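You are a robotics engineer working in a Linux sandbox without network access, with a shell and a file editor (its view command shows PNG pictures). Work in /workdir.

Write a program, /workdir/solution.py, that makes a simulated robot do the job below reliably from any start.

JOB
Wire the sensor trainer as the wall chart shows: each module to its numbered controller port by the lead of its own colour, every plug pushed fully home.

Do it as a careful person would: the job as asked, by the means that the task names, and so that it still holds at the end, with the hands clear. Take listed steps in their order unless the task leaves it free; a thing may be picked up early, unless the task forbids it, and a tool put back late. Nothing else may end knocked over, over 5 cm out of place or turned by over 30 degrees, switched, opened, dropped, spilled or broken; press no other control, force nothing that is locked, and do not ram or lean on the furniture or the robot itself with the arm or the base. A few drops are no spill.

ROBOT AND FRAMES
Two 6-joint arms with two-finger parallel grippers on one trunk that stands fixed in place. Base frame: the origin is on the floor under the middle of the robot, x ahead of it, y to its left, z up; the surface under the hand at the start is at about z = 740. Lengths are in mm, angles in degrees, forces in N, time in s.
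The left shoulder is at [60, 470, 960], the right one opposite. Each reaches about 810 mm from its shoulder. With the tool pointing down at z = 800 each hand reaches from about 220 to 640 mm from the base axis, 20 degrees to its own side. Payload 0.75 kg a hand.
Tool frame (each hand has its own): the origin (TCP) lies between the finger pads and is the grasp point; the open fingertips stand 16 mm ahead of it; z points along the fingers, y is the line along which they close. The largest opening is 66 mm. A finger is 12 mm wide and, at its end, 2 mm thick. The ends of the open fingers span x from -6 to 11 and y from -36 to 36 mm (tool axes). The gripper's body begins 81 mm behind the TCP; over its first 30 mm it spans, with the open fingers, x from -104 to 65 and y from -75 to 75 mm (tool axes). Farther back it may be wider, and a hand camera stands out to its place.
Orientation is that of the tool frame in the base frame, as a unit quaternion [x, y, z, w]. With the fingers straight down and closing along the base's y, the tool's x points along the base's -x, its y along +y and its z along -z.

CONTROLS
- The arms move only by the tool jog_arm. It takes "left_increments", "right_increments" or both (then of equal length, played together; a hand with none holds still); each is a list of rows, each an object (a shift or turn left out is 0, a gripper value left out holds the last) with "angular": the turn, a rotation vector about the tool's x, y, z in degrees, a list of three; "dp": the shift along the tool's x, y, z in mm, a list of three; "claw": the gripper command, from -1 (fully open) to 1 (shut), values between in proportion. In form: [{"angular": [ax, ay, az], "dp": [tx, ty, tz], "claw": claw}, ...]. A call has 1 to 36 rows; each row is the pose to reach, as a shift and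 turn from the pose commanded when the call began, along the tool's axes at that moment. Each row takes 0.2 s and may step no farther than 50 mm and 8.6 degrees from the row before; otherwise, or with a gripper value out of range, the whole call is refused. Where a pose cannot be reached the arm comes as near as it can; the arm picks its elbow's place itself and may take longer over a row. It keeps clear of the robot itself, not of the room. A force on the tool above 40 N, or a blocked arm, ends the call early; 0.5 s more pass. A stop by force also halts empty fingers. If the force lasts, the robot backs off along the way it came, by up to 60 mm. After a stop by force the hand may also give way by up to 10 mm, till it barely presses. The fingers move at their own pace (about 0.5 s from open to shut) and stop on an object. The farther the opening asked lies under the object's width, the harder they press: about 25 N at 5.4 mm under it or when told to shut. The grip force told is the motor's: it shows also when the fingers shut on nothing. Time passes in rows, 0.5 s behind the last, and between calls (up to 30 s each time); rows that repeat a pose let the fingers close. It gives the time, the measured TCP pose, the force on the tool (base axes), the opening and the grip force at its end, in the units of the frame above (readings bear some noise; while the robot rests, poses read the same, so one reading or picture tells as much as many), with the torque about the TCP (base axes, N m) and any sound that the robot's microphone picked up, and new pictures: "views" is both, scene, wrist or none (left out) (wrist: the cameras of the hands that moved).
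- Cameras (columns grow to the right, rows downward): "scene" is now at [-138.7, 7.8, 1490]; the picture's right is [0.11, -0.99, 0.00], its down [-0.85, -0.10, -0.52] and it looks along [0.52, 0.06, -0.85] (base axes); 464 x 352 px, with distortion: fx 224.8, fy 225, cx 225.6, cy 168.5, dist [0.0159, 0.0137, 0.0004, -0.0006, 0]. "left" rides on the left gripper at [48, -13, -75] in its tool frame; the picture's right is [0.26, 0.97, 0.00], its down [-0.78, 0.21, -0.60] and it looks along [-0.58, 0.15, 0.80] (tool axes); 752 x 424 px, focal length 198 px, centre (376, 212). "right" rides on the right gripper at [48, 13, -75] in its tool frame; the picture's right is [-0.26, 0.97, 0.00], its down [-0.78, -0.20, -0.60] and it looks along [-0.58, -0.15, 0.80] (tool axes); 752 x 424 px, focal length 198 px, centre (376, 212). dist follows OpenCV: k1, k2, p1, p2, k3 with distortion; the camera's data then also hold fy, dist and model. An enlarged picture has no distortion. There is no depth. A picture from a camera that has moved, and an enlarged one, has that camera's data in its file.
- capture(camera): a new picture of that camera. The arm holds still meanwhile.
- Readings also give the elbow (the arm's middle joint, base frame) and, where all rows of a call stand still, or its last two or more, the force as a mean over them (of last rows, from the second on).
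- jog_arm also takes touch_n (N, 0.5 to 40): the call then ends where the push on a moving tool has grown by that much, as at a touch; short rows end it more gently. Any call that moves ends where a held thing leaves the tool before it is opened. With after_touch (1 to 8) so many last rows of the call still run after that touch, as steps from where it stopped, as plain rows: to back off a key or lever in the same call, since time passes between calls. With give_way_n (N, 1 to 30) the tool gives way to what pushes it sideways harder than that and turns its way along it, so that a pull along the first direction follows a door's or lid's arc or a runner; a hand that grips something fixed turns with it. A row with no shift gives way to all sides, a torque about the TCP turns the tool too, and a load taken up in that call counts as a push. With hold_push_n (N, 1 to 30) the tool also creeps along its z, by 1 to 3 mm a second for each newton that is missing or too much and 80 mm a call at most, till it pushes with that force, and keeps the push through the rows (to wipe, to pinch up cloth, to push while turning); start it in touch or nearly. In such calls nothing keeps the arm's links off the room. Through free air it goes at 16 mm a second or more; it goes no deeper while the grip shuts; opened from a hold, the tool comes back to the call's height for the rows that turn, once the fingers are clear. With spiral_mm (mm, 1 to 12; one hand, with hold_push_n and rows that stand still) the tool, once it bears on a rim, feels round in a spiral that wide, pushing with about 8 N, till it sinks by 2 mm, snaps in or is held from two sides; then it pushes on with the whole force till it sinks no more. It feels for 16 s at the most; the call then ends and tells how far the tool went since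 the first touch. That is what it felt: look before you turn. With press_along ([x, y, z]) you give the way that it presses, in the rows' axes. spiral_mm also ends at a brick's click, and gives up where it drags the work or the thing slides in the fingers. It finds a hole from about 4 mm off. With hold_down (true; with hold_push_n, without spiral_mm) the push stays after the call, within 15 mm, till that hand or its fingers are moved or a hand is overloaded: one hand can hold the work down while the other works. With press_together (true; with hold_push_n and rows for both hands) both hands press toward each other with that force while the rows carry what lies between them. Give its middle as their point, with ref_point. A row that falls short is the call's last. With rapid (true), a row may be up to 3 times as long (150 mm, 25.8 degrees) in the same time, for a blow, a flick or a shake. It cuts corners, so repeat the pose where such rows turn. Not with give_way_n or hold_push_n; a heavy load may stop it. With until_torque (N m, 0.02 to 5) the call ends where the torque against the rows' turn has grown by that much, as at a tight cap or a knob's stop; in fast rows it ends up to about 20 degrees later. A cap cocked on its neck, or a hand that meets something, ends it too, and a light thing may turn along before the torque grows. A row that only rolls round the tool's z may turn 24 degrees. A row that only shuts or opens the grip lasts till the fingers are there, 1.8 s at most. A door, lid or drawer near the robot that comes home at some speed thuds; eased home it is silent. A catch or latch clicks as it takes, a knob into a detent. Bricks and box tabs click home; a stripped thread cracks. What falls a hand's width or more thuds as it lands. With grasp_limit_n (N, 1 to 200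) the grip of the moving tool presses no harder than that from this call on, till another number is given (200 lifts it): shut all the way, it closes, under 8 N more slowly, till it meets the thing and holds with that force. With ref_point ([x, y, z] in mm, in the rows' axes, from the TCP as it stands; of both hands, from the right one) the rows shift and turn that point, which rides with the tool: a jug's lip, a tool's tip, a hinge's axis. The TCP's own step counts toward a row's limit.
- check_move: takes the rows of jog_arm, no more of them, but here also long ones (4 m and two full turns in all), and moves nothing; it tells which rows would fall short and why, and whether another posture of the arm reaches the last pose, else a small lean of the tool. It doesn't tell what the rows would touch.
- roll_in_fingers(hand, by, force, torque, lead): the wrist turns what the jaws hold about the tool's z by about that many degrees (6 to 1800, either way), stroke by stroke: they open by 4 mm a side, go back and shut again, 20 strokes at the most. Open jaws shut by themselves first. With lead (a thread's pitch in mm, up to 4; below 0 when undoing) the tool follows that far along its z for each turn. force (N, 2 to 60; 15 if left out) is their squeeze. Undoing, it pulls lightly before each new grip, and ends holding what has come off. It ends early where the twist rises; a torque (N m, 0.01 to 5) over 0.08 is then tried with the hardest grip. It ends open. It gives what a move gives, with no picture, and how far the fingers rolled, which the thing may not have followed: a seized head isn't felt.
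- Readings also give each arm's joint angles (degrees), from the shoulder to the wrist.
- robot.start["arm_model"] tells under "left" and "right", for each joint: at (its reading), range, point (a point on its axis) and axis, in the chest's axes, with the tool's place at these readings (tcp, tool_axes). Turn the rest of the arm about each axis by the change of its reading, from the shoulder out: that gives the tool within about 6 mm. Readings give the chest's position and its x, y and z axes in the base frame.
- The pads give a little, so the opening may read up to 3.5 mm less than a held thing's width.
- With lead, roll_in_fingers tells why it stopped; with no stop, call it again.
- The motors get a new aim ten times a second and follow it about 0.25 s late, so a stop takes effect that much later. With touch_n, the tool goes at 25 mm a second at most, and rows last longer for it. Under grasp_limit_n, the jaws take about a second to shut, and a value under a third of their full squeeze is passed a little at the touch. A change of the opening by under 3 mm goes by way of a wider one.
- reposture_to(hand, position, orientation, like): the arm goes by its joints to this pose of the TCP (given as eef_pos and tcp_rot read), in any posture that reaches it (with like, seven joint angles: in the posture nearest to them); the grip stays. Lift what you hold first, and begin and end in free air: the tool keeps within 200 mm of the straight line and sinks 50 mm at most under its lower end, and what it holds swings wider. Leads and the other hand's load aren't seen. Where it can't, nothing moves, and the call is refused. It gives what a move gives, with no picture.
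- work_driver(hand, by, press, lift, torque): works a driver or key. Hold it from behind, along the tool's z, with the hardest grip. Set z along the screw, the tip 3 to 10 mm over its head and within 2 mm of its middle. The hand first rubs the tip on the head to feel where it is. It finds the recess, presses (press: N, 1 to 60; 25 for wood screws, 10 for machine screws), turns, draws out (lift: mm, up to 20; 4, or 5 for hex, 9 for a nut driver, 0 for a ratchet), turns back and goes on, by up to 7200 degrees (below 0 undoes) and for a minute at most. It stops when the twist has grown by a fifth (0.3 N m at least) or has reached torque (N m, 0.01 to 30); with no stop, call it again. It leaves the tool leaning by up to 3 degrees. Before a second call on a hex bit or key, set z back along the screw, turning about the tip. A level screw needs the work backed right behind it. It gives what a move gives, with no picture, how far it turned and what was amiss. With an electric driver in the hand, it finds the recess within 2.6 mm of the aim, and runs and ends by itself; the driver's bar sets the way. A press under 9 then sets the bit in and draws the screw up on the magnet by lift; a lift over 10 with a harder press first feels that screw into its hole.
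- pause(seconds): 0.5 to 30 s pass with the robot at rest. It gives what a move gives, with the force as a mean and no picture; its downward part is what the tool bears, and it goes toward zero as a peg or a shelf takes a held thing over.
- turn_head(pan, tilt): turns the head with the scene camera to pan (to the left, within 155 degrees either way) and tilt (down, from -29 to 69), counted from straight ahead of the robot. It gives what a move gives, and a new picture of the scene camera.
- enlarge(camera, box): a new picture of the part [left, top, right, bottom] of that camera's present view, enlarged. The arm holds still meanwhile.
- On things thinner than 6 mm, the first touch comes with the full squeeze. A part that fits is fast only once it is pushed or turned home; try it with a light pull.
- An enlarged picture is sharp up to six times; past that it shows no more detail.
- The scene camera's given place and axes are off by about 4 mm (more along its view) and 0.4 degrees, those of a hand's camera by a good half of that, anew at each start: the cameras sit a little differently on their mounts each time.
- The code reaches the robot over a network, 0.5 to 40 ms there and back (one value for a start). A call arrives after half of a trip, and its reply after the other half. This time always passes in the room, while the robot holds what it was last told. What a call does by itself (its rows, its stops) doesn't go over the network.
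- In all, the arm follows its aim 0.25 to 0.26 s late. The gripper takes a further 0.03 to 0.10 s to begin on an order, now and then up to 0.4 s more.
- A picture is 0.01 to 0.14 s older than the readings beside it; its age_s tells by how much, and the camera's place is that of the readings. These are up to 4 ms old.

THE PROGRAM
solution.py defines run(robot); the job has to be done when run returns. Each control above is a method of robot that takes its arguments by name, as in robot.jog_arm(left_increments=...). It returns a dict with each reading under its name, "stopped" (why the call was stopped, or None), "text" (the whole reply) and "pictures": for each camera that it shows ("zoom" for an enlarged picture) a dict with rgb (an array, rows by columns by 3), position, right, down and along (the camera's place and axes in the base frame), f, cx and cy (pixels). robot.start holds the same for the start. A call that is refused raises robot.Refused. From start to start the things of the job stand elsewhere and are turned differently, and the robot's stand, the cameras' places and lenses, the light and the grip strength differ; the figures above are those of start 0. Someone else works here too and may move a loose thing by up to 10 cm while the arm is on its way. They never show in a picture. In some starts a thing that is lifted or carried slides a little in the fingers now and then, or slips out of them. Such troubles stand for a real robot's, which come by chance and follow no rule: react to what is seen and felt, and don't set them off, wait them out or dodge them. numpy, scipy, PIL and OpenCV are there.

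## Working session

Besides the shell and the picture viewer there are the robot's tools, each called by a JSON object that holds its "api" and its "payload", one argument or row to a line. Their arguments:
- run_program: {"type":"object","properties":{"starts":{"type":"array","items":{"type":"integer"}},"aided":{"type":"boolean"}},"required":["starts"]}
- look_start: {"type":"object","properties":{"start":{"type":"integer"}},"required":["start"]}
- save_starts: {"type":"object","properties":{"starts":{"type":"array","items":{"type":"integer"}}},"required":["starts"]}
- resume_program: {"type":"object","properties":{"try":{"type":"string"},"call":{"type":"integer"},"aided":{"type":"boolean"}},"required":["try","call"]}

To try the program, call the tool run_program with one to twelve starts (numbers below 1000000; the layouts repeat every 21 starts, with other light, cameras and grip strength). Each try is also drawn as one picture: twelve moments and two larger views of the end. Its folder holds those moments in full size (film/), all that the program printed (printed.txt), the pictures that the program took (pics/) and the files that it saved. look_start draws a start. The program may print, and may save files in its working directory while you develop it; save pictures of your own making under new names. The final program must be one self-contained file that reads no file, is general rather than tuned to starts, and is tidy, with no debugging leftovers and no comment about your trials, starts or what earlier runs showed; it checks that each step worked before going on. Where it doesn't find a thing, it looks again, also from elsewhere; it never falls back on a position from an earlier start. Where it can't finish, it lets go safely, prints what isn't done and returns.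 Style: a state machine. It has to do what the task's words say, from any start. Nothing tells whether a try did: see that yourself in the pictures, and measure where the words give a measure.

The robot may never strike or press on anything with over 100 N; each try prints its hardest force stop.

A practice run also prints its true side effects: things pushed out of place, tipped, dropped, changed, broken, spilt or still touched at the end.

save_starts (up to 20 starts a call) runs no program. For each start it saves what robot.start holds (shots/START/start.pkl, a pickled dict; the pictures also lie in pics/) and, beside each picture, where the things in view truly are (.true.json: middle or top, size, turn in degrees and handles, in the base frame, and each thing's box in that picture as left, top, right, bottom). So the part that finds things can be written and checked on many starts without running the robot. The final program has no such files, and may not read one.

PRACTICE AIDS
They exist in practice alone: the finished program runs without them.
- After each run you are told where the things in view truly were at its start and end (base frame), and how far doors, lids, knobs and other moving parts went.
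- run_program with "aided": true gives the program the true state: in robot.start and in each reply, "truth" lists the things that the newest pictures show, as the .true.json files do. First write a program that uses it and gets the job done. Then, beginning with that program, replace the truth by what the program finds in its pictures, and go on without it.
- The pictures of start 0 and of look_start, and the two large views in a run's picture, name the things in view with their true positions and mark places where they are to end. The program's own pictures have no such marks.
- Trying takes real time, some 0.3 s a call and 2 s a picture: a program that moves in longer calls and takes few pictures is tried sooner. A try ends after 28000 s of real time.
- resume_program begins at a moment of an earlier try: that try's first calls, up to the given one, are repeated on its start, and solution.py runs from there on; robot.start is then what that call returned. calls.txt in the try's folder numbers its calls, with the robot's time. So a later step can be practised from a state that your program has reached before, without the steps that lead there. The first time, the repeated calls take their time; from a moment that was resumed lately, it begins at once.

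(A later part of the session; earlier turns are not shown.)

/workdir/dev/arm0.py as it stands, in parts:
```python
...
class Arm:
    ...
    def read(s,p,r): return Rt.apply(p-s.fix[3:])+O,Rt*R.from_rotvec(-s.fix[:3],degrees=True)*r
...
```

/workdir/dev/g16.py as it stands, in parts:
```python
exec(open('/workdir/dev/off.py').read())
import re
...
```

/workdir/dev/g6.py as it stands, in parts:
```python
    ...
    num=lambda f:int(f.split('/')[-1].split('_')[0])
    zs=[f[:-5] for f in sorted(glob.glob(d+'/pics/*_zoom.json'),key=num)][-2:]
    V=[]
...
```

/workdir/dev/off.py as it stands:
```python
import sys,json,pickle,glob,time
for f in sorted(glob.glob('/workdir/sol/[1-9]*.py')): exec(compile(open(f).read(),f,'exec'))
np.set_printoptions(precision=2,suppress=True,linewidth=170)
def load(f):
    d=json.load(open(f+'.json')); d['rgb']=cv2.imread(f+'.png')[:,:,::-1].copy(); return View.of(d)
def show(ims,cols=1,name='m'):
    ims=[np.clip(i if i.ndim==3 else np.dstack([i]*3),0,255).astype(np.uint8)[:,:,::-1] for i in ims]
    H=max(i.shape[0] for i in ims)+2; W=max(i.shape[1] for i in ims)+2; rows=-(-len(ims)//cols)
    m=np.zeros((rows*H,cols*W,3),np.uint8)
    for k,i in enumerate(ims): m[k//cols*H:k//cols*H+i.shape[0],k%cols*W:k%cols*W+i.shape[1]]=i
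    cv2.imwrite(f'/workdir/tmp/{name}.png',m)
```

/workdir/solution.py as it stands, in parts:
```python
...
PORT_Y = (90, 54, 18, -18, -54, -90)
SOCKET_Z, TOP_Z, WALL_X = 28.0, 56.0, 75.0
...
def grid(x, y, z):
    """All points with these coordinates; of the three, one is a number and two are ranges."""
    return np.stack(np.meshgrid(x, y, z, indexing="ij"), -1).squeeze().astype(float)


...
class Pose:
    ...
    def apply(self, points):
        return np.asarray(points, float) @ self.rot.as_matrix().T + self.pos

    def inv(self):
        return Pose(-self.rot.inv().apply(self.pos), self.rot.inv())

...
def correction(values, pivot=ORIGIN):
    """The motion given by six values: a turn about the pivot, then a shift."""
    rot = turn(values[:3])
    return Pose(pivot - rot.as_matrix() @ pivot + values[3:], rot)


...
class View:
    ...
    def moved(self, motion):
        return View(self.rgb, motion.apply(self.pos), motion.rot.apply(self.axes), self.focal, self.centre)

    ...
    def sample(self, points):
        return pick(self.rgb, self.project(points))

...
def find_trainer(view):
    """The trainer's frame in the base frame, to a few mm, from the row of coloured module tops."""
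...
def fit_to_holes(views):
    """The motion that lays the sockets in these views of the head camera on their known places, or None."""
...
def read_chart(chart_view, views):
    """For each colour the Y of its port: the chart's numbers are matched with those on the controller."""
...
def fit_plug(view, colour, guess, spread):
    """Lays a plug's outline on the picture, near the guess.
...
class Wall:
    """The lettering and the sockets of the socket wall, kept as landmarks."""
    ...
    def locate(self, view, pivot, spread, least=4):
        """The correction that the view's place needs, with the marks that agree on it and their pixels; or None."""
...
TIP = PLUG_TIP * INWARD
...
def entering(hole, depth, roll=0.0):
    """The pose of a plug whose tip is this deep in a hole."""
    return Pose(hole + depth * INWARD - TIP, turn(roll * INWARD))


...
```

{"api": "run_program", "payload": {
  "starts": [125,122,123,126,1005,2048,30013,45679,77777,123460,500005,999983]
}}

```text
start 125: the program ran to its end; ended at 424 s after 357 calls; force stops 0; side effects: none; picture: runs/023_start125/film.png
truly, at the start (base frame, mm): red patch lead middle [366.0, 245.0, 754.0]; red plug middle [487.0, 271.0, 758.0], turned -90.0 degrees; red plug middle [487.0, 219.0, 758.0], turned -90.0 degrees; yellow patch lead middle [366.0, 363.0, 754.0]; yellow plug middle [487.0, 389.0, 758.0], turned -90.0 degrees; yellow plug middle [487.0, 337.0, 758.0], turned -90.0 degrees; blue patch lead middle [366.0, 127.0, 754.0]; blue plug middle [488.0, 153.0, 758.0], turned -90.0 degrees; blue plug middle [488.0, 101.0, 758.0], turned -90.0 degrees; green patch lead middle [366.0, 9.0, 754.0]; green plug middle [488.0, 35.0, 758.0], turned -90.0 degrees; green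 plug middle [488.0, -17.0, 758.0], turned -90.0 degrees; white patch lead middle [367.0, -227.0, 754.0]; white plug middle [488.0, -201.0, 758.0], turned -90.0 degrees; white plug middle [488.0, -253.0, 758.0], turned -90.0 degrees; orange patch lead middle [366.0, -109.0, 754.0]
truly, at the end (base frame, mm): red patch lead middle [448.0, 253.0, 766.0]; red plug middle [548.0, 122.0, 780.0], turned -90.0 degrees; yellow patch lead middle [440.0, 201.0, 767.0]; yellow plug middle [548.0, 87.0, 780.0], turned -91.0 degrees; blue patch lead middle [435.0, 142.0, 763.0]; blue plug middle [548.0, 50.0, 780.0], turned -90.0 degrees; green patch lead middle [447.0, 31.0, 766.0]; green plug middle [548.0, 158.0, 780.0], turned -90.0 degrees; green plug middle [548.0, -102.0, 780.0], turned -90.0 degrees; white patch lead middle [432.0, -101.0, 766.0]; white plug middle [548.0, -22.0, 780.0], turned -89.0 degrees; white plug middle [549.0, -177.0, 780.0], turned -90.0 degrees; orange patch lead middle [449.0, -117.0, 768.0]; orange plug middle [548.0, 14.0, 780.0], turned -89.0 degrees; orange plug middle [549.0, -252.0, 780.0], turned -90.0 degrees

start 122: the program ran to its end; ended at 433 s after 360 calls; force stops 0; side effects: none; picture: runs/023_start122/film.png
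truly, at the start (base frame, mm): red patch lead middle [363.0, 251.0, 754.0]; red plug middle [485.0, 276.0, 758.0], turned -91.0 degrees; red plug middle [484.0, 224.0, 758.0], turned -91.0 degrees; yellow patch lead middle [364.0, 369.0, 754.0]; yellow plug middle [486.0, 394.0, 758.0], turned -91.0 degrees; yellow plug middle [485.0, 342.0, 758.0], turned -91.0 degrees; blue patch lead middle [362.0, 133.0, 754.0]; blue plug middle [484.0, 158.0, 758.0], turned -91.0 degrees; blue plug middle [483.0, 106.0, 758.0], turned -91.0 degrees; green patch lead middle [361.0, 15.0, 754.0]; green plug middle [482.0, -12.0, 758.0], turned -91.0 degrees; white patch lead middle [359.0, -221.0, 754.0]; white plug middle [480.0, -196.0, 758.0], turned -91.0 degrees; white plug middle [480.0, -248.0, 758.0], turned -91.0 degrees; orange patch lead middle [360.0, -103.0, 754.0]; orange plug middle [481.0, -78.0, 758.0], turned -91.0 degrees
truly, at the end (base frame, mm): red patch lead middle [444.0, 257.0, 766.0]; red plug middle [542.0, 126.0, 780.0], turned -91.0 degrees; yellow patch lead middle [435.0, 206.0, 767.0]; yellow plug middle [542.0, 90.0, 780.0], turned -91.0 degrees; blue patch lead middle [430.0, 147.0, 763.0]; blue plug middle [542.0, 54.0, 780.0], turned -91.0 degrees; green patch lead middle [441.0, 36.0, 766.0]; green plug middle [542.0, 162.0, 780.0], turned -90.0 degrees; green plug middle [541.0, -98.0, 780.0], turned -90.0 degrees; white patch lead middle [425.0, -96.0, 765.0]; white plug middle [541.0, -18.0, 780.0], turned -90.0 degrees; white plug middle [540.0, -173.0, 780.0], turned -90.0 degrees; orange patch lead middle [440.0, -113.0, 768.0]; orange plug middle [541.0, 18.0, 780.0], turned -90.0 degrees; orange plug middle [539.0, -248.0,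 780.0], turned -90.0 degrees

start 123: the program ran to its end; ended at 519 s after 444 calls; force stops 0; side effects: none; picture: runs/023_start123/film.png
truly, at the start (base frame, mm): red patch lead middle [296.0, 247.0, 754.0]; red plug middle [417.0, 273.0, 758.0], turned -90.0 degrees; red plug middle [417.0, 221.0, 758.0], turned -90.0 degrees; yellow patch lead middle [296.0, 366.0, 754.0]; yellow plug middle [418.0, 391.0, 758.0], turned -90.0 degrees; yellow plug middle [417.0, 339.0, 758.0], turned -90.0 degrees; blue patch lead middle [295.0, 130.0, 754.0]; blue plug middle [417.0, 155.0, 758.0], turned -90.0 degrees; blue plug middle [416.0, 103.0, 758.0], turned -90.0 degrees; green patch lead middle [294.0, 11.0, 754.0]; green plug middle [416.0, 37.0, 758.0], turned -90.0 degrees; green plug middle [416.0, -15.0, 758.0], turned -90.0 degrees; white patch lead middle [293.0, -225.0, 754.0]; white plug middle [415.0, -199.0, 758.0], turned -90.0 degrees; white plug middle [415.0, -251.0, 758.0], turned -90.0 degrees; orange patch lead middle [294.0, -106.0, 754.0]
truly, at the end (base frame, mm): red patch lead middle [381.0, 256.0, 766.0]; red plug middle [481.0, 390.0, 780.0], turned -90.0 degrees; red plug middle [479.0, 124.0, 780.0], turned -91.0 degrees; yellow patch lead middle [372.0, 203.0, 767.0]; yellow plug middle [481.0, 315.0, 780.0], turned -91.0 degrees; yellow plug middle [478.0, 88.0, 780.0], turned -91.0 degrees; blue patch lead middle [367.0, 146.0, 764.0]; blue plug middle [480.0, 240.0, 780.0], turned -90.0 degrees; blue plug middle [478.0, 52.0, 780.0], turned -91.0 degrees; green patch lead middle [377.0, 33.0, 766.0]; green plug middle [479.0, 160.0, 780.0], turned -90.0 degrees; green plug middle [476.0,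 -100.0, 780.0], turned -91.0 degrees; white patch lead middle [360.0, -98.0, 766.0]; white plug middle [477.0, -21.0, 780.0], turned -90.0 degrees; white plug middle [476.0, -175.0, 780.0], turned -90.0 degrees; orange patch lead middle [376.0, -115.0, 768.0]

start 126: the program ran to its end; ended at 429 s after 359 calls; force stops 0; side effects: none; picture: runs/023_start126/film.png
truly, at the start (base frame, mm): red patch lead middle [352.0, 161.0, 754.0]; red plug middle [473.0, 189.0, 758.0], turned -89.0 degrees; red plug middle [474.0, 137.0, 758.0], turned -89.0 degrees; yellow patch lead middle [350.0, 279.0, 754.0]; yellow plug middle [471.0, 307.0, 758.0], turned -89.0 degrees; yellow plug middle [472.0, 255.0, 758.0], turned -89.0 degrees; blue patch lead middle [355.0, 43.0, 754.0]; blue plug middle [475.0, 71.0, 758.0], turned -89.0 degrees; blue plug middle [476.0, 19.0, 758.0], turned -89.0 degrees; green patch lead middle [356.0, -75.0, 754.0]; green plug middle [477.0, -47.0, 758.0], turned -89.0 degrees; green plug middle [478.0, -99.0, 758.0], turned -89.0 degrees; white patch lead middle [360.0, -311.0, 754.0]; white plug middle [481.0, -283.0, 758.0], turned -89.0 degrees; white plug middle [482.0, -335.0, 758.0], turned -89.0 degrees; orange patch lead middle [358.0, -193.0, 754.0]
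truly, at the end (base frame, mm): red patch lead middle [433.0, 170.0, 766.0]; red plug middle [529.0, 307.0, 780.0], turned -89.0 degrees; red plug middle [534.0, 41.0, 780.0], turned -89.0 degrees; yellow patch lead middle [425.0, 118.0, 767.0]; yellow plug middle [531.0, 232.0, 780.0], turned -89.0 degrees; yellow plug middle [535.0, 5.0, 780.0], turned -90.0 degrees; blue patch lead middle [421.0, 60.0, 763.0]; blue plug middle [532.0, 157.0, 780.0], turned -89.0 degrees; blue plug middle [535.0, -31.0, 780.0], turned -90.0 degrees; green patch lead middle [435.0, -51.0, 766.0]; green plug middle [534.0, 77.0, 780.0], turned -89.0 degrees; green plug middle [538.0, -183.0, 780.0], turned -89.0 degrees; white patch lead middle [422.0, -184.0, 766.0]; white plug middle [537.0, -103.0, 780.0], turned -89.0 degrees; white plug middle [540.0, -258.0, 780.0], turned -89.0 degrees; orange patch lead middle [438.0, -200.0, 768.0]

start 1005: the program ran to its end; ended at 498 s after 418 calls; force stops 0; side effects: none; picture: runs/023_start1005/film.png
truly, at the start (base frame, mm): red patch lead middle [296.0, 247.0, 754.0]; red plug middle [417.0, 273.0, 758.0], turned -90.0 degrees; red plug middle [417.0, 221.0, 758.0], turned -90.0 degrees; yellow patch lead middle [296.0, 366.0, 754.0]; yellow plug middle [418.0, 391.0, 758.0], turned -90.0 degrees; yellow plug middle [417.0, 339.0, 758.0], turned -90.0 degrees; blue patch lead middle [295.0, 130.0, 754.0]; blue plug middle [417.0, 155.0, 758.0], turned -90.0 degrees; blue plug middle [416.0, 103.0, 758.0], turned -90.0 degrees; green patch lead middle [294.0, 11.0, 754.0]; green plug middle [416.0, 37.0, 758.0], turned -90.0 degrees; green plug middle [416.0, -15.0, 758.0], turned -90.0 degrees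; white patch lead middle [293.0, -225.0, 754.0]; white plug middle [415.0, -199.0, 758.0], turned -90.0 degrees; white plug middle [415.0, -251.0, 758.0], turned -90.0 degrees; orange patch lead middle [294.0, -106.0, 754.0]
truly, at the end (base frame, mm): red patch lead middle [379.0, 256.0, 766.0]; red plug middle [480.0, 390.0, 780.0], turned -90.0 degrees; red plug middle [477.0, 124.0, 780.0], turned -91.0 degrees; yellow patch lead middle [370.0, 204.0, 767.0]; yellow plug middle [479.0, 315.0, 780.0], turned -90.0 degrees; yellow plug middle [477.0, 88.0, 780.0], turned -91.0 degrees; blue patch lead middle [365.0, 146.0, 763.0]; blue plug middle [478.0, 240.0, 780.0], turned -90.0 degrees; blue plug middle [476.0, 52.0, 780.0], turned -92.0 degrees; green patch lead middle [376.0, 33.0, 766.0]; green plug middle [477.0, 160.0, 780.0], turned -90.0 degrees; green plug middle [475.0, -100.0, 780.0], turned -91.0 degrees; white patch lead middle [359.0, -98.0, 766.0]; white plug middle [476.0, -20.0, 780.0], turned -90.0 degrees; white plug middle [474.0, -175.0, 780.0], turned -90.0 degrees; orange patch lead middle [375.0, -115.0, 768.0]

start 2048: the program ran to its end; ended at 411 s after 348 calls; force stops 0; side effects: none; picture: runs/023_start2048/film.png
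truly, at the start (base frame, mm): red patch lead middle [313.0, 233.0, 754.0]; red plug middle [434.0, 260.0, 758.0], turned -89.0 degrees; red plug middle [435.0, 208.0, 758.0], turned -90.0 degrees; yellow patch lead middle [312.0, 351.0, 754.0]; yellow plug middle [433.0, 378.0, 758.0], turned -89.0 degrees; yellow plug middle [434.0, 326.0, 758.0], turned -90.0 degrees; blue patch lead middle [314.0, 115.0, 754.0]; blue plug middle [435.0, 142.0, 758.0], turned -89.0 degrees; blue plug middle [436.0, 90.0, 758.0], turned -90.0 degrees; green patch lead middle [315.0, -3.0, 754.0]; green plug middle [436.0, 24.0, 758.0], turned -89.0 degrees; green plug middle [437.0, -28.0, 758.0], turned -90.0 degrees; white patch lead middle [317.0, -239.0, 754.0]; white plug middle [438.0, -212.0, 758.0], turned -89.0 degrees; white plug middle [439.0, -264.0, 758.0], turned -90.0 degrees; orange patch lead middle [316.0, -121.0, 754.0]
truly, at the end (base frame, mm): red patch lead middle [394.0, 241.0, 767.0]; red plug middle [492.0, 378.0, 780.0], turned -89.0 degrees; red plug middle [495.0, 112.0, 780.0], turned -90.0 degrees; yellow patch lead middle [386.0, 190.0, 767.0]; yellow plug middle [493.0, 303.0, 780.0], turned -89.0 degrees; yellow plug middle [495.0, 76.0, 780.0], turned -90.0 degrees; blue patch lead middle [382.0, 131.0, 764.0]; blue plug middle [494.0, 228.0, 780.0], turned -89.0 degrees; blue plug middle [495.0, 40.0, 780.0], turned -90.0 degrees; green patch lead middle [395.0, 20.0, 766.0]; green plug middle [497.0, -112.0, 780.0], turned -89.0 degrees; white patch lead middle [381.0, -113.0, 765.0]; white plug middle [496.0, -33.0, 780.0], turned -89.0 degrees; white plug middle [498.0, -187.0, 780.0], turned -89.0 degrees; orange patch lead middle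 [397.0, -129.0, 768.0]; orange plug middle [496.0, 4.0, 780.0], turned -89.0 degrees

start 30013: the program ran to its end; ended at 441 s after 369 calls; force stops 0; side effects: none; picture: runs/023_start30013/film.png
truly, at the start (base frame, mm): red patch lead middle [300.0, 257.0, 754.0]; red plug middle [421.0, 286.0, 758.0], turned -89.0 degrees; red plug middle [422.0, 234.0, 758.0], turned -89.0 degrees; yellow patch lead middle [297.0, 376.0, 754.0]; yellow plug middle [418.0, 404.0, 758.0], turned -89.0 degrees; yellow plug middle [419.0, 352.0, 758.0], turned -89.0 degrees; blue patch lead middle [303.0, 139.0, 754.0]; blue plug middle [423.0, 168.0, 758.0], turned -89.0 degrees; blue plug middle [425.0, 116.0, 758.0], turned -89.0 degrees; green patch lead middle [305.0, 21.0, 754.0]; green plug middle [426.0, 50.0, 758.0], turned -89.0 degrees; green plug middle [427.0, -2.0, 758.0], turned -89.0 degrees; white patch lead middle [310.0, -215.0, 754.0]; white plug middle [431.0, -186.0, 758.0], turned -89.0 degrees; white plug middle [432.0, -238.0, 758.0], turned -89.0 degrees; orange patch lead middle [308.0, -96.0, 754.0]
truly, at the end (base frame, mm): red patch lead middle [382.0, 266.0, 767.0]; red plug middle [478.0, 404.0, 780.0], turned -88.0 degrees; red plug middle [486.0, 138.0, 780.0], turned -89.0 degrees; yellow patch lead middle [376.0, 214.0, 767.0]; yellow plug middle [480.0, 329.0, 780.0], turned -88.0 degrees; yellow plug middle [487.0, 102.0, 780.0], turned -89.0 degrees; blue patch lead middle [373.0, 155.0, 763.0]; blue plug middle [482.0, 254.0, 780.0], turned -88.0 degrees; blue plug middle [488.0, 67.0, 780.0], turned -90.0 degrees; green patch lead middle [388.0, 44.0, 765.0]; green plug middle [484.0, 174.0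, 780.0], turned -88.0 degrees; green plug middle [492.0, -85.0, 780.0], turned -90.0 degrees; white patch lead middle [377.0, -89.0, 765.0]; white plug middle [490.0, -6.0, 780.0], turned -88.0 degrees; white plug middle [495.0, -161.0, 780.0], turned -88.0 degrees; orange patch lead middle [393.0, -104.0, 767.0]

start 45679: the program ran to its end; ended at 483 s after 405 calls; force stops 0; side effects: none; picture: runs/023_start45679/film.png
truly, at the start (base frame, mm): red patch lead middle [300.0, 257.0, 754.0]; red plug middle [421.0, 286.0, 758.0], turned -89.0 degrees; red plug middle [422.0, 234.0, 758.0], turned -89.0 degrees; yellow patch lead middle [297.0, 376.0, 754.0]; yellow plug middle [418.0, 404.0, 758.0], turned -89.0 degrees; yellow plug middle [419.0, 352.0, 758.0], turned -89.0 degrees; blue patch lead middle [303.0, 139.0, 754.0]; blue plug middle [423.0, 168.0, 758.0], turned -89.0 degrees; blue plug middle [425.0, 116.0, 758.0], turned -89.0 degrees; green patch lead middle [305.0, 21.0, 754.0]; green plug middle [426.0, 50.0, 758.0], turned -89.0 degrees; green plug middle [427.0, -2.0, 758.0], turned -89.0 degrees; white patch lead middle [310.0, -215.0, 754.0]; white plug middle [431.0, -186.0, 758.0], turned -89.0 degrees; white plug middle [432.0, -238.0, 758.0], turned -89.0 degrees; orange patch lead middle [308.0, -96.0, 754.0]
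truly, at the end (base frame, mm): red patch lead middle [385.0, 267.0, 766.0]; red plug middle [481.0, 404.0, 780.0], turned -88.0 degrees; red plug middle [488.0, 138.0, 780.0], turned -89.0 degrees; yellow patch lead middle [378.0, 214.0, 767.0]; yellow plug middle [482.0, 329.0, 780.0], turned -88.0 degrees; yellow plug middle [488.0, 103.0, 780.0], turned -89.0 degrees; blue patch lead middle [375.0, 156.0, 763.0]; blue plug middle [484.0, 254.0, 780.0], turned -88.0 degrees; blue plug middle [489.0, 67.0, 780.0], turned -89.0 degrees; green patch lead middle [389.0, 43.0, 765.0]; green plug middle [486.0, 174.0, 780.0], turned -88.0 degrees; green plug middle [493.0, -85.0, 780.0], turned -89.0 degrees; white patch lead middle [377.0, -88.0, 766.0]; white plug middle [491.0, -6.0, 780.0], turned -88.0 degrees; white plug middle [495.0, -161.0, 780.0], turned -88.0 degrees; orange patch lead middle [394.0, -105.0, 767.0]

start 77777: the program ran to its end; ended at 509 s after 418 calls; force stops 0; side effects: none; picture: runs/023_start77777/film.png
truly, at the start (base frame, mm): red patch lead middle [349.0, 285.0, 754.0]; red plug middle [470.0, 313.0, 758.0], turned -89.0 degrees; red plug middle [471.0, 261.0, 758.0], turned -89.0 degrees; yellow patch lead middle [348.0, 403.0, 754.0]; yellow plug middle [469.0, 430.0, 758.0], turned -89.0 degrees; yellow plug middle [470.0, 378.0, 758.0], turned -89.0 degrees; blue patch lead middle [351.0, 167.0, 754.0]; blue plug middle [472.0, 195.0, 758.0], turned -89.0 degrees; blue plug middle [472.0, 142.0, 758.0], turned -89.0 degrees; green patch lead middle [352.0, 49.0, 754.0]; green plug middle [473.0, 77.0, 758.0], turned -89.0 degrees; green plug middle [474.0, 25.0, 758.0], turned -89.0 degrees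; white patch lead middle [355.0, -187.0, 754.0]; white plug middle [476.0, -159.0, 758.0], turned -89.0 degrees; white plug middle [477.0, -211.0, 758.0], turned -89.0 degrees; orange patch lead middle [353.0, -69.0, 754.0]
truly, at the end (base frame, mm): red patch lead middle [432.0, 293.0, 766.0]; red plug middle [529.0, 430.0, 780.0], turned -89.0 degrees; red plug middle [534.0, 164.0, 780.0], turned -89.0 degrees; yellow patch lead middle [424.0, 241.0, 767.0]; yellow plug middle [530.0, 355.0, 780.0], turned -89.0 degrees; yellow plug middle [534.0, 128.0, 780.0], turned -90.0 degrees; blue patch lead middle [421.0, 183.0, 763.0]; blue plug middle [531.0, 280.0, 780.0], turned -89.0 degrees; blue plug middle [535.0, 92.0, 780.0], turned -89.0 degrees; green patch lead middle [434.0, 71.0, 765.0]; green plug middle [533.0, 200.0, 780.0], turned -89.0 degrees; green plug middle [537.0, -60.0, 780.0], turned -90.0 degrees; white patch lead middle [421.0, -60.0, 766.0]; white plug middle [536.0, 20.0, 780.0], turned -88.0 degrees; white plug middle [538.0, -135.0, 780.0], turned -89.0 degrees; orange patch lead middle [438.0, -77.0, 768.0]

start 123460: the program ran to its end; ended at 480 s after 403 calls; force stops 0; side effects: none; picture: runs/023_start123460/film.png
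truly, at the start (base frame, mm): red patch lead middle [301.0, 213.0, 754.0]; red plug middle [422.0, 242.0, 758.0], turned -89.0 degrees; red plug middle [423.0, 190.0, 758.0], turned -89.0 degrees; yellow patch lead middle [299.0, 332.0, 754.0]; yellow plug middle [419.0, 360.0, 758.0], turned -89.0 degrees; yellow plug middle [421.0, 308.0, 758.0], turned -89.0 degrees; blue patch lead middle [304.0, 96.0, 754.0]; blue plug middle [425.0, 124.0, 758.0], turned -89.0 degrees; blue plug middle [426.0, 72.0, 758.0], turned -89.0 degrees; green patch lead middle [307.0, -23.0, 754.0]; green plug middle [427.0, 6.0, 758.0], turned -89.0 degrees; green plug middle [429.0, -46.0, 758.0], turned -89.0 degrees; white patch lead middle [312.0, -259.0, 754.0]; white plug middle [433.0, -230.0, 758.0], turned -89.0 degrees; white plug middle [434.0, -282.0, 758.0], turned -89.0 degrees; orange patch lead middle [309.0, -140.0, 754.0]
truly, at the end (base frame, mm): red patch lead middle [385.0, 224.0, 767.0]; red plug middle [482.0, 361.0, 780.0], turned -89.0 degrees; red plug middle [486.0, 95.0, 780.0], turned -89.0 degrees; yellow patch lead middle [377.0, 173.0, 767.0]; yellow plug middle [483.0, 286.0, 780.0], turned -89.0 degrees; yellow plug middle [487.0, 59.0, 780.0], turned -90.0 degrees; blue patch lead middle [374.0, 113.0, 764.0]; blue plug middle [484.0, 211.0, 780.0], turned -89.0 degrees; blue plug middle [488.0, 23.0, 780.0], turned -90.0 degrees; green patch lead middle [387.0, 2.0, 766.0]; green plug middle [486.0, 131.0, 780.0], turned -89.0 degrees; green plug middle [490.0, -129.0, 780.0], turned -89.0 degrees; white patch lead middle [374.0, -130.0, 766.0]; white plug middle [489.0, -49.0, 780.0], turned -88.0 degrees; white plug middle [492.0, -204.0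, 780.0], turned -89.0 degrees; orange patch lead middle [391.0, -147.0, 768.0]

start 500005: the program ran to its end; ended at 390 s after 336 calls; force stops 0; side effects: none; picture: runs/023_start500005/film.png
truly, at the start (base frame, mm): red patch lead middle [295.0, 368.0, 754.0]; red plug middle [416.0, 396.0, 758.0], turned -89.0 degrees; red plug middle [417.0, 344.0, 758.0], turned -89.0 degrees; yellow patch lead middle [293.0, 486.0, 754.0]; yellow plug middle [414.0, 514.0, 758.0], turned -89.0 degrees; yellow plug middle [415.0, 462.0, 758.0], turned -89.0 degrees; blue patch lead middle [297.0, 250.0, 754.0]; blue plug middle [418.0, 278.0, 758.0], turned -89.0 degrees; blue plug middle [418.0, 226.0, 758.0], turned -89.0 degrees; green patch lead middle [298.0, 132.0, 754.0]; green plug middle [419.0, 160.0, 758.0], turned -89.0 degrees; green plug middle [420.0, 108.0, 758.0], turned -89.0 degrees; white patch lead middle [301.0, -104.0, 754.0]; white plug middle [422.0, -76.0, 758.0], turned -89.0 degrees; white plug middle [423.0, -128.0, 758.0], turned -89.0 degrees; orange patch lead middle [300.0, 14.0, 754.0]
truly, at the end (base frame, mm): red patch lead middle [377.0, 376.0, 767.0]; red plug middle [473.0, 513.0, 780.0], turned -89.0 degrees; red plug middle [479.0, 247.0, 780.0], turned -89.0 degrees; yellow patch lead middle [370.0, 324.0, 767.0]; yellow plug middle [475.0, 438.0, 780.0], turned -89.0 degrees; yellow plug middle [480.0, 212.0, 780.0], turned -89.0 degrees; blue patch lead middle [366.0, 265.0, 764.0]; blue plug middle [477.0, 363.0, 780.0], turned -89.0 degrees; blue plug middle [481.0, 175.0, 780.0], turned -89.0 degrees; green patch lead middle [380.0, 155.0, 766.0]; green plug middle [478.0, 283.0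, 780.0], turned -89.0 degrees; green plug middle [484.0, 24.0, 780.0], turned -89.0 degrees; white patch lead middle [368.0, 23.0, 767.0]; white plug middle [483.0, 103.0, 780.0], turned -88.0 degrees; white plug middle [486.0, -52.0, 780.0], turned -88.0 degrees; orange patch lead middle [385.0, 5.0, 768.0]

start 999983: the program ran to its end; ended at 388 s after 331 calls; force stops 0; side effects: none; picture: runs/023_start999983/film.png
truly, at the start (base frame, mm): red patch lead middle [311.0, 257.0, 754.0]; red plug middle [432.0, 284.0, 758.0], turned -89.0 degrees; red plug middle [433.0, 232.0, 758.0], turned -89.0 degrees; yellow patch lead middle [309.0, 375.0, 754.0]; yellow plug middle [430.0, 402.0, 758.0], turned -89.0 degrees; yellow plug middle [431.0, 350.0, 758.0], turned -89.0 degrees; blue patch lead middle [313.0, 139.0, 754.0]; blue plug middle [433.0, 166.0, 758.0], turned -89.0 degrees; blue plug middle [434.0, 114.0, 758.0], turned -89.0 degrees; green patch lead middle [314.0, 21.0, 754.0]; green plug middle [435.0, 49.0, 758.0], turned -89.0 degrees; green plug middle [436.0, -4.0, 758.0], turned -89.0 degrees; white patch lead middle [318.0, -215.0, 754.0]; white plug middle [438.0, -187.0, 758.0], turned -89.0 degrees; white plug middle [439.0, -240.0, 758.0], turned -89.0 degrees; orange patch lead middle [316.0, -97.0, 754.0]
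truly, at the end (base frame, mm): red patch lead middle [396.0, 267.0, 767.0]; red plug middle [495.0, 403.0, 780.0], turned -90.0 degrees; red plug middle [496.0, 137.0, 780.0], turned -90.0 degrees; yellow patch lead middle [388.0, 215.0, 767.0]; yellow plug middle [495.0, 328.0, 780.0], turned -90.0 degrees; yellow plug middle [497.0, 101.0, 780.0], turned -91.0 degrees; blue patch lead middle [384.0, 156.0, 763.0]; blue plug middle [496.0, 253.0, 780.0], turned -90.0 degrees; blue plug middle [497.0, 65.0, 780.0], turned -90.0 degrees; green patch lead middle [396.0, 45.0, 766.0]; green plug middle [498.0, -87.0, 780.0], turned -90.0 degrees; white patch lead middle [382.0, -87.0, 766.0]; white plug middle [497.0, -8.0, 780.0], turned -89.0 degrees; white plug middle [498.0, -162.0, 780.0], turned -90.0 degrees; orange patch lead middle [398.0, -104.0, 767.0]; orange plug middle [497.0, 28.0, 780.0], turned -89.0 degrees
```

```bash
cd /workdir; for d in runs/023_*; do echo "$d: $(cat $d/printed.txt | tr '\n' '|' | cut -c1-300)"; done
cat > dev/g17.py <<'E'
exec(open('/workdir/dev/off.py').read())
import io,contextlib
SO=[('red',320),('red',54),('yellow',245),('yellow',18),('blue',170),('blue',-18),('green',-170),('green',90),('white',-245),('white',-90),('orange',-320),('orange',-54)]
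num=lambda f:int(f.split('/')[-1].split('_')[0])
ims=[];charts=[]
for d in sys.argv[1:]:
  with contextlib.redirect_stdout(io.StringIO()):
    zs=[f[:-5] for f in sorted(glob.glob(d+'/pics/*_zoom.json'),key=num)]
    frame=find_trainer(load(zs[0]))
    views=[load(z).moved(frame.inv()) for z in zs[1:4]]
    motion=fit_to_holes(views); TR=frame*motion.inv(); views=[v.moved(motion) for v in views]; wall=Wall(views)
    chart=load(zs[4]).moved(TR.inv()); ports=read_chart(chart,views)
    V=[];sl=[]
    for f,s in zip(zs[-2:],(1,-1)):
        v=load(f).moved(TR.inv()); pv=np.array([0,180.*s,0])
        c=wall.locate(v,pv,np.array([.2,.2,2,6,6,.5]))[0]; sl.append(c[3]); V.append(v.moved(correction(c,pv)))
  out=[]
  for c,y in SO:
    p,sh=fit_plug(V[y<0],c,entering(np.array([0,y,28.]),10),np.array([.5,.5,5,.2,.1])); out.append('%4.1f/%.1f'%(p.apply(TIP)[0],sh))
  print('%-7s'%d.split('start')[1],' '.join(out),'slide',np.round(sl,1),''.join(str(PORT_Y.index(ports[c])+1) for c in ('red','yellow','blue','green','white','orange')))
  row=np.hstack([V[k].sample(grid(np.arange(50,-190,-.8),np.arange(a,b,-.8),28)) for k,(a,b) in enumerate(((370,0),(0,-370)))])
  row=np.ascontiguousarray(row*min(1.8,190/np.percentile(row,98))); cv2.putText(row,d.split('start')[1],(5,290),0,.7,(255,255,0),2)
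  ims.append(row); charts.append(chart.sample(grid(WALL_X,np.arange(280,-280,-1.3),np.arange(400,60,-1.3))).swapaxes(0,1))
show(ims,2); show(charts,4,'c')
E
python3 dev/g17.py runs/023_*; cmp solution.py runs/023_start125/solution.py && echo same; for d in runs/023_*; do echo -n "$(grep -c reposture $d/calls.txt) "; done
```

```text
runs/023_start1005: 
runs/023_start122: 
runs/023_start123: 
runs/023_start123460: 
runs/023_start125: 
runs/023_start126: 
runs/023_start2048: 
runs/023_start30013: 
runs/023_start45679: 
runs/023_start500005: 
runs/023_start77777: 
runs/023_start999983: 
1005    13.6/0.6 13.4/0.6 13.2/0.5 13.4/0.6 13.6/0.7 13.3/0.6 14.1/0.7 13.7/0.6 14.2/0.7 15.0/0.6 13.6/0.6 13.5/0.6 slide [-3.7 -1.5] 234165
122     14.1/0.6 13.9/0.7 13.9/0.6 13.9/0.7 13.9/0.8 13.8/0.7 14.1/0.6 13.7/0.6 14.0/0.8 15.2/0.8 13.7/0.7 13.8/0.6 slide [-0.7 -1.4] 234165
123     13.6/0.7 13.7/0.6 14.1/0.6 13.6/0.7 13.6/0.6 13.9/0.6 13.8/0.6 13.6/0.7 14.1/0.7 14.7/0.7 14.0/0.7 13.6/0.6 slide [-4.5 -3.5] 234165
123460  14.1/0.7 13.5/0.7 13.8/0.7 13.8/0.8 14.0/0.7 13.9/0.7 14.0/0.6 13.8/0.7 14.0/0.8 14.8/0.8 13.8/0.6 14.0/0.7 slide [-3.6 -1.8] 234165
125     13.6/0.6 13.7/0.6 13.6/0.6 13.8/0.7 13.4/0.6 13.5/0.7 13.8/0.6 13.5/0.6 14.2/0.9 15.1/0.9 14.0/0.6 13.7/0.6 slide [-2.  -2.9] 234165
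126     13.4/0.6 13.8/0.7 13.8/0.7 13.8/0.7 13.6/0.6 13.4/0.7 14.0/0.5 13.9/0.7 13.9/0.8 15.4/0.7 13.3/0.7 13.8/0.7 slide [-0.4 -0.7] 234165
2048    14.0/0.7 13.8/0.8 14.0/0.6 13.8/0.7 13.6/0.7 13.4/0.7 13.9/0.6 13.9/0.7 13.9/0.8 15.3/0.8 13.9/0.7 13.8/0.8 slide [-1.3 -1.1] 234165
30013   13.7/0.6 13.8/0.7 13.8/0.6 13.7/0.7 13.6/0.7 13.4/0.7 13.7/0.6 13.5/0.6 14.4/0.9 15.1/0.6 14.1/0.6 13.7/0.8 slide [-2.5 -5.4] 234165
45679   13.7/0.6 14.1/0.6 13.7/0.7 13.5/0.7 13.4/0.6 13.4/0.7 13.9/0.7 13.6/0.6 14.0/0.7 15.0/0.7 13.8/0.7 13.7/0.7 slide [-4.9 -6.1] 234165
500005  13.9/0.7 13.6/0.7 13.7/0.7 13.5/0.6 13.5/0.7 13.5/0.7 14.1/0.6 13.5/0.6 14.3/0.8 14.9/0.8 13.9/0.7 13.9/0.7 slide [-2.2 -5.2] 234165
77777   14.2/0.6 13.8/0.7 13.8/0.6 13.6/0.6 13.7/0.6 13.5/0.6 14.3/0.7 13.6/0.6 14.1/0.8 14.7/0.7 14.4/0.7 13.7/0.6 slide [-2.5 -4.9] 234165
999983  13.8/0.6 13.9/0.6 13.8/0.6 13.8/0.7 13.7/0.6 13.6/0.7 14.0/0.6 13.7/0.7 13.8/0.9 15.2/0.8 13.8/0.7 13.8/0.7 slide [-5.8 -2.5] 234165
same
20 17 21 19 17 17 16 17 20 16 21 16 
```

View /workdir/tmp/m.png

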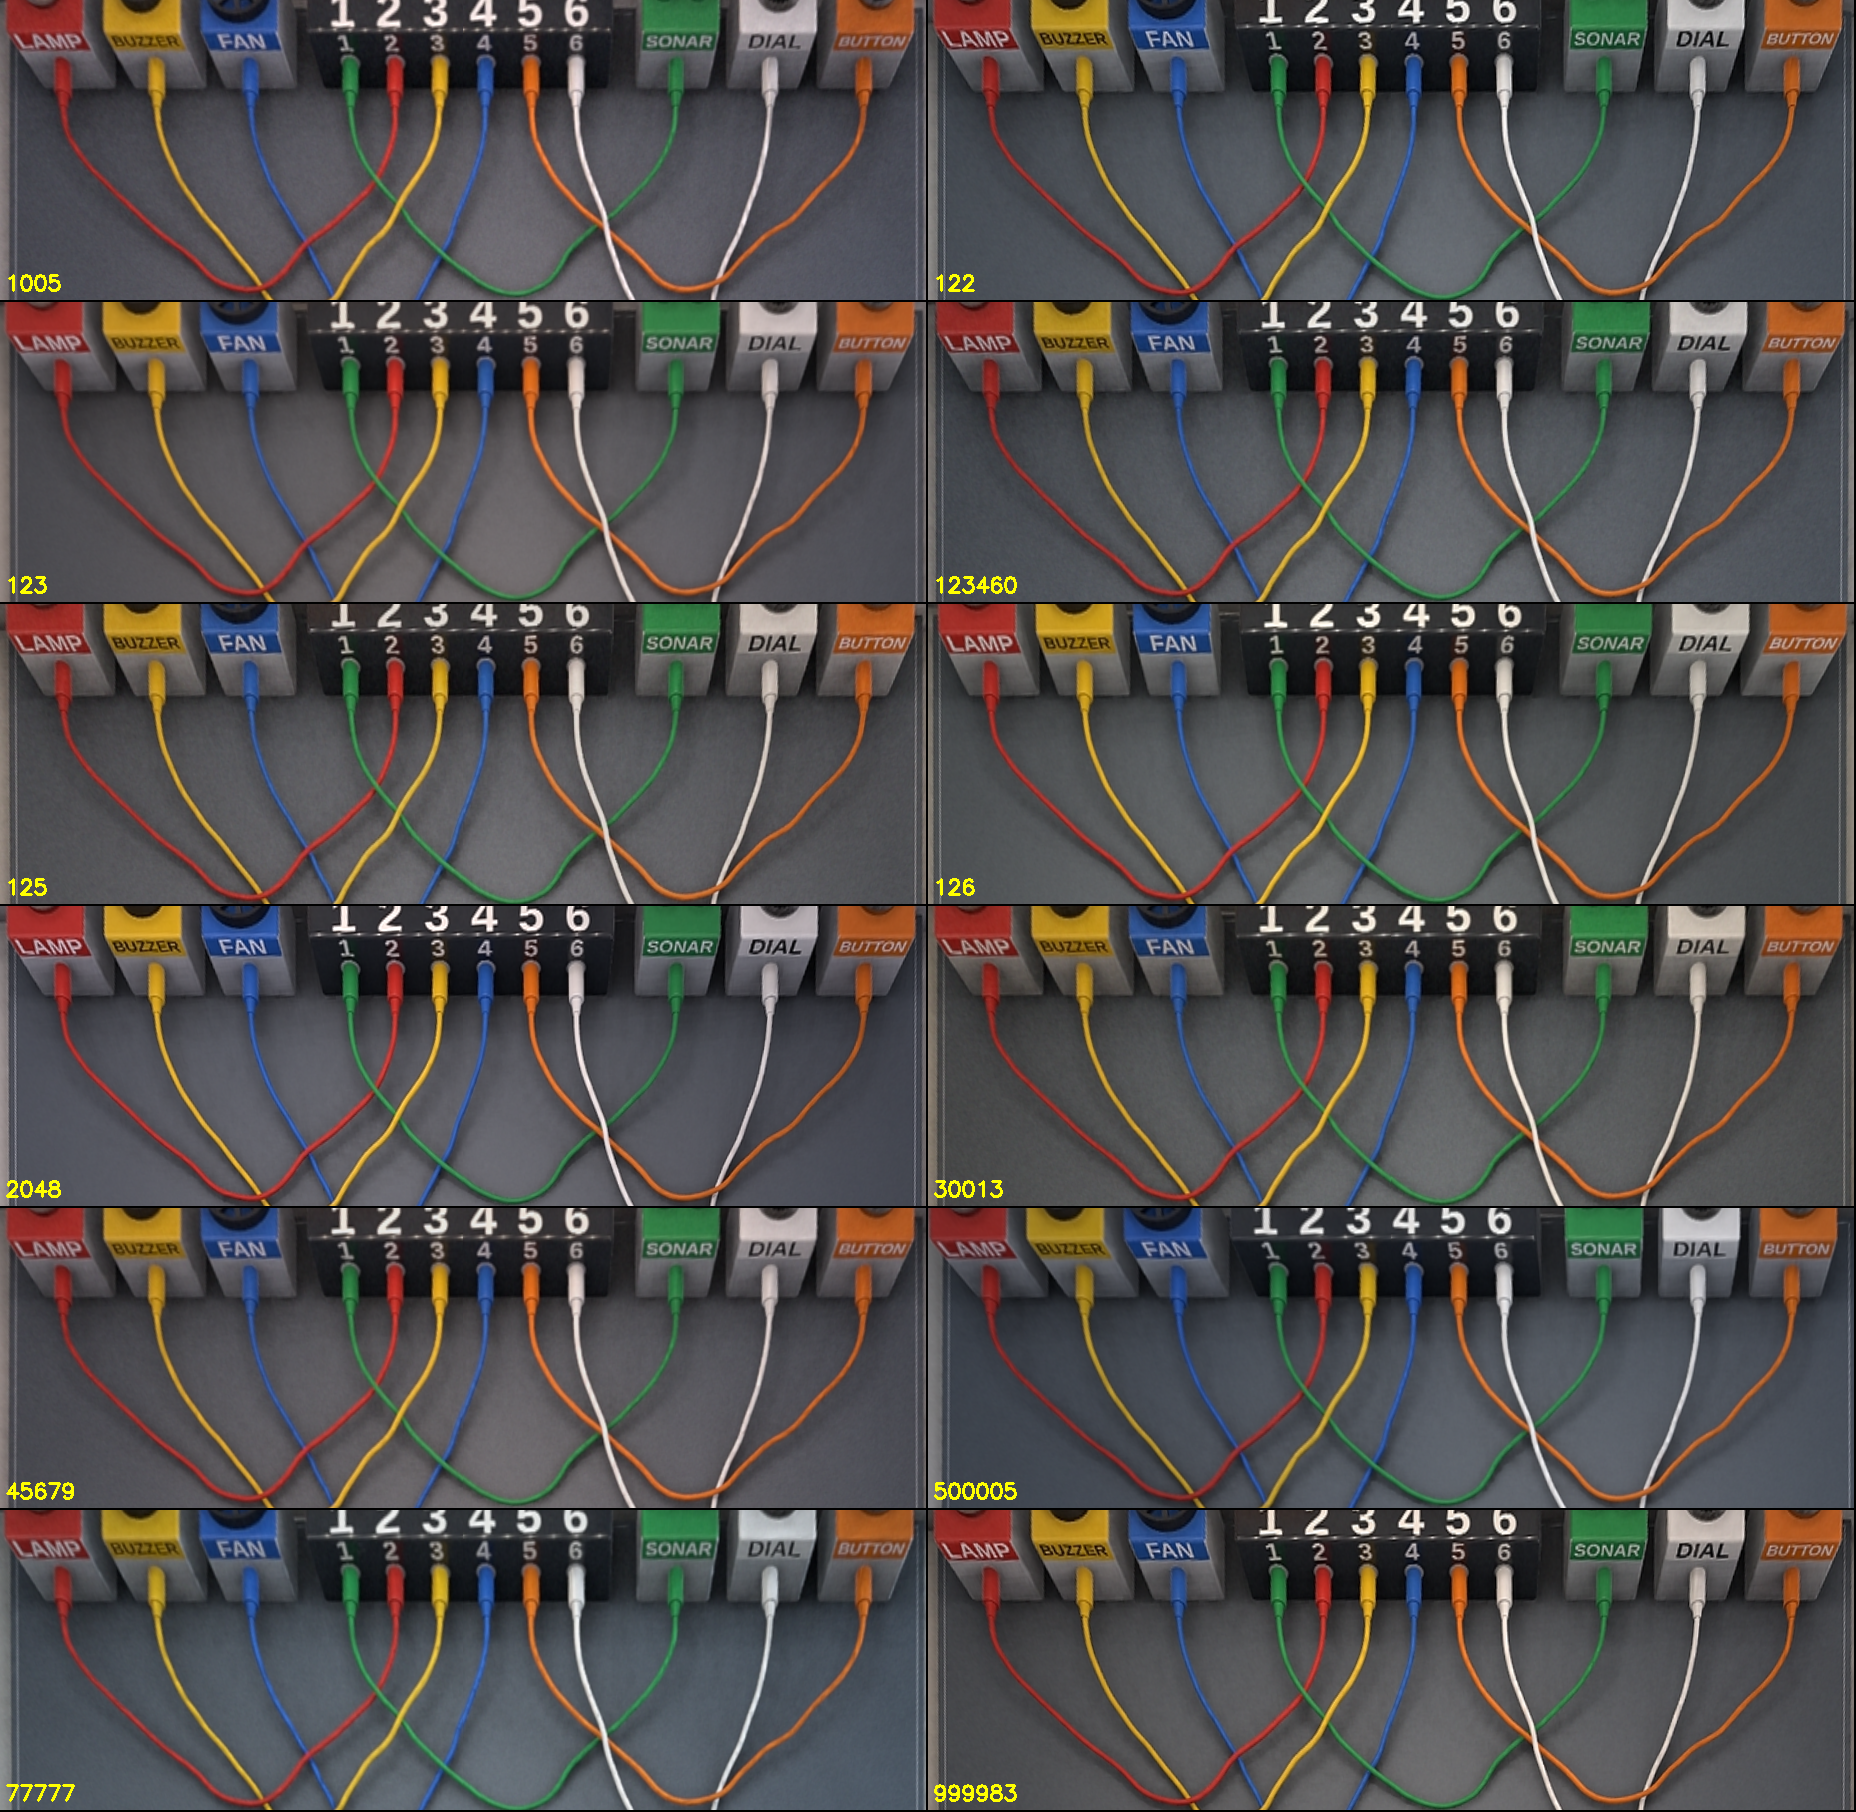

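View /workdir/tmp/c.png

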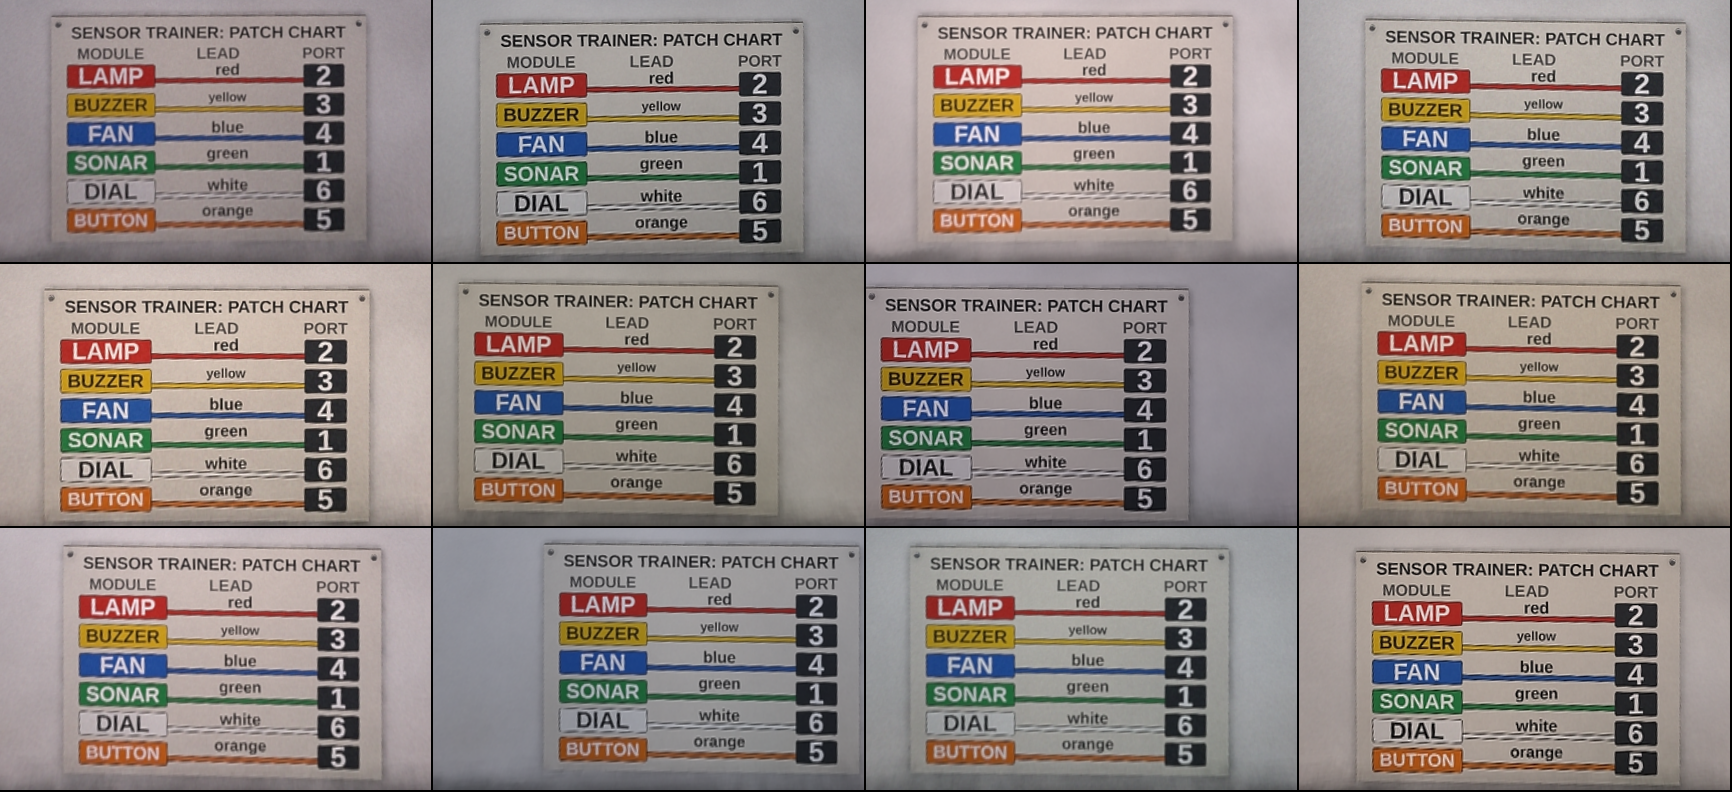

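```bash
cd /workdir; python3 - <<'E'
import glob,re
for d in sorted(glob.glob('runs/023_*')):
    s=''.join({'jog_arm':'j','enlarge':'e','capture':'c','reposture_to':'R','turn_head':'H'}[l.split()[3]] for l in open(d+'/calls.txt') if re.match(r'\d',l))
    rounds=s.split('R')[5:-1]
    print(d[14:].ljust(7),len(rounds),' '.join('%d%s'%(len(r),'' if r.count('c')==2 else '(c%d:%s)'%(r.count('c'),r[3:])) for r in rounds))
E
head -3 runs/023_start123/calls.txt; grep -il -E 'slip|left the|thud|stopped' runs/023_*/calls.txt runs/023_*/printed.txt
```

```text
1005    15 28 24 24 24 24 24 24 24 44 26 24 14(c1:cejejjejjjj) 14(c1:cejejjejjjj) 14(c1:cejejjejjjj) 14(c1:cejejjejjjj)
122     12 24 26 25 28 24 24 24 17(c1:cejejejjjejjjj) 27 24 24 28
123     16 24 26 25 24 30 24 24 44 33 24 24 16(c1:cejejjejjjjjj) 14(c1:cejejjejjjj) 14(c1:cejejjejjjj) 14(c1:cejejjejjjj) 16(c1:cejejjejjjjjj)
123460  14 26 28 24 24 28 24 24 34 30 26 24 14(c1:cejejjejjjj) 18(c1:cejejejejjejjjj) 14(c1:cejejjejjjj)
125     12 25 24 28 26 24 26 24 15(c1:cejejjjejjjj) 24 24 24 28
126     12 26 24 15(c1:cejejjjejjjj) 24 29 24 26 28 26 26 24 24
2048    11 26 28 24 24 26 24 24 32 24 28 24
30013   12 24 32 24 28 26 25 25 24 25 25 26 14(c1:cejejjejjjj)
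45679   15 24 24 24 24 28 24 26 33 25 25 24 14(c1:cejejjejjjj) 15(c1:cejejjejjjjj) 14(c1:cejejjejjjj) 15(c1:cejejjejjjjj)
500005  11 24 24 26 24 24 24 24 24 24 24 24
77777   16 24 24 24 24 24 24 26 32 24 24 24 14(c1:cejejjejjjj) 14(c1:cejejjejjjj) 14(c1:cejejjejjjj) 16(c1:cejejejjejjjj) 15(c1:cejejjejjjjj)
999983  11 26 24 24 24 25 26 24 24 24 24 24
1 1.5 s reposture_to
2 1.5 s capture
3 3.8 s reposture_to
```

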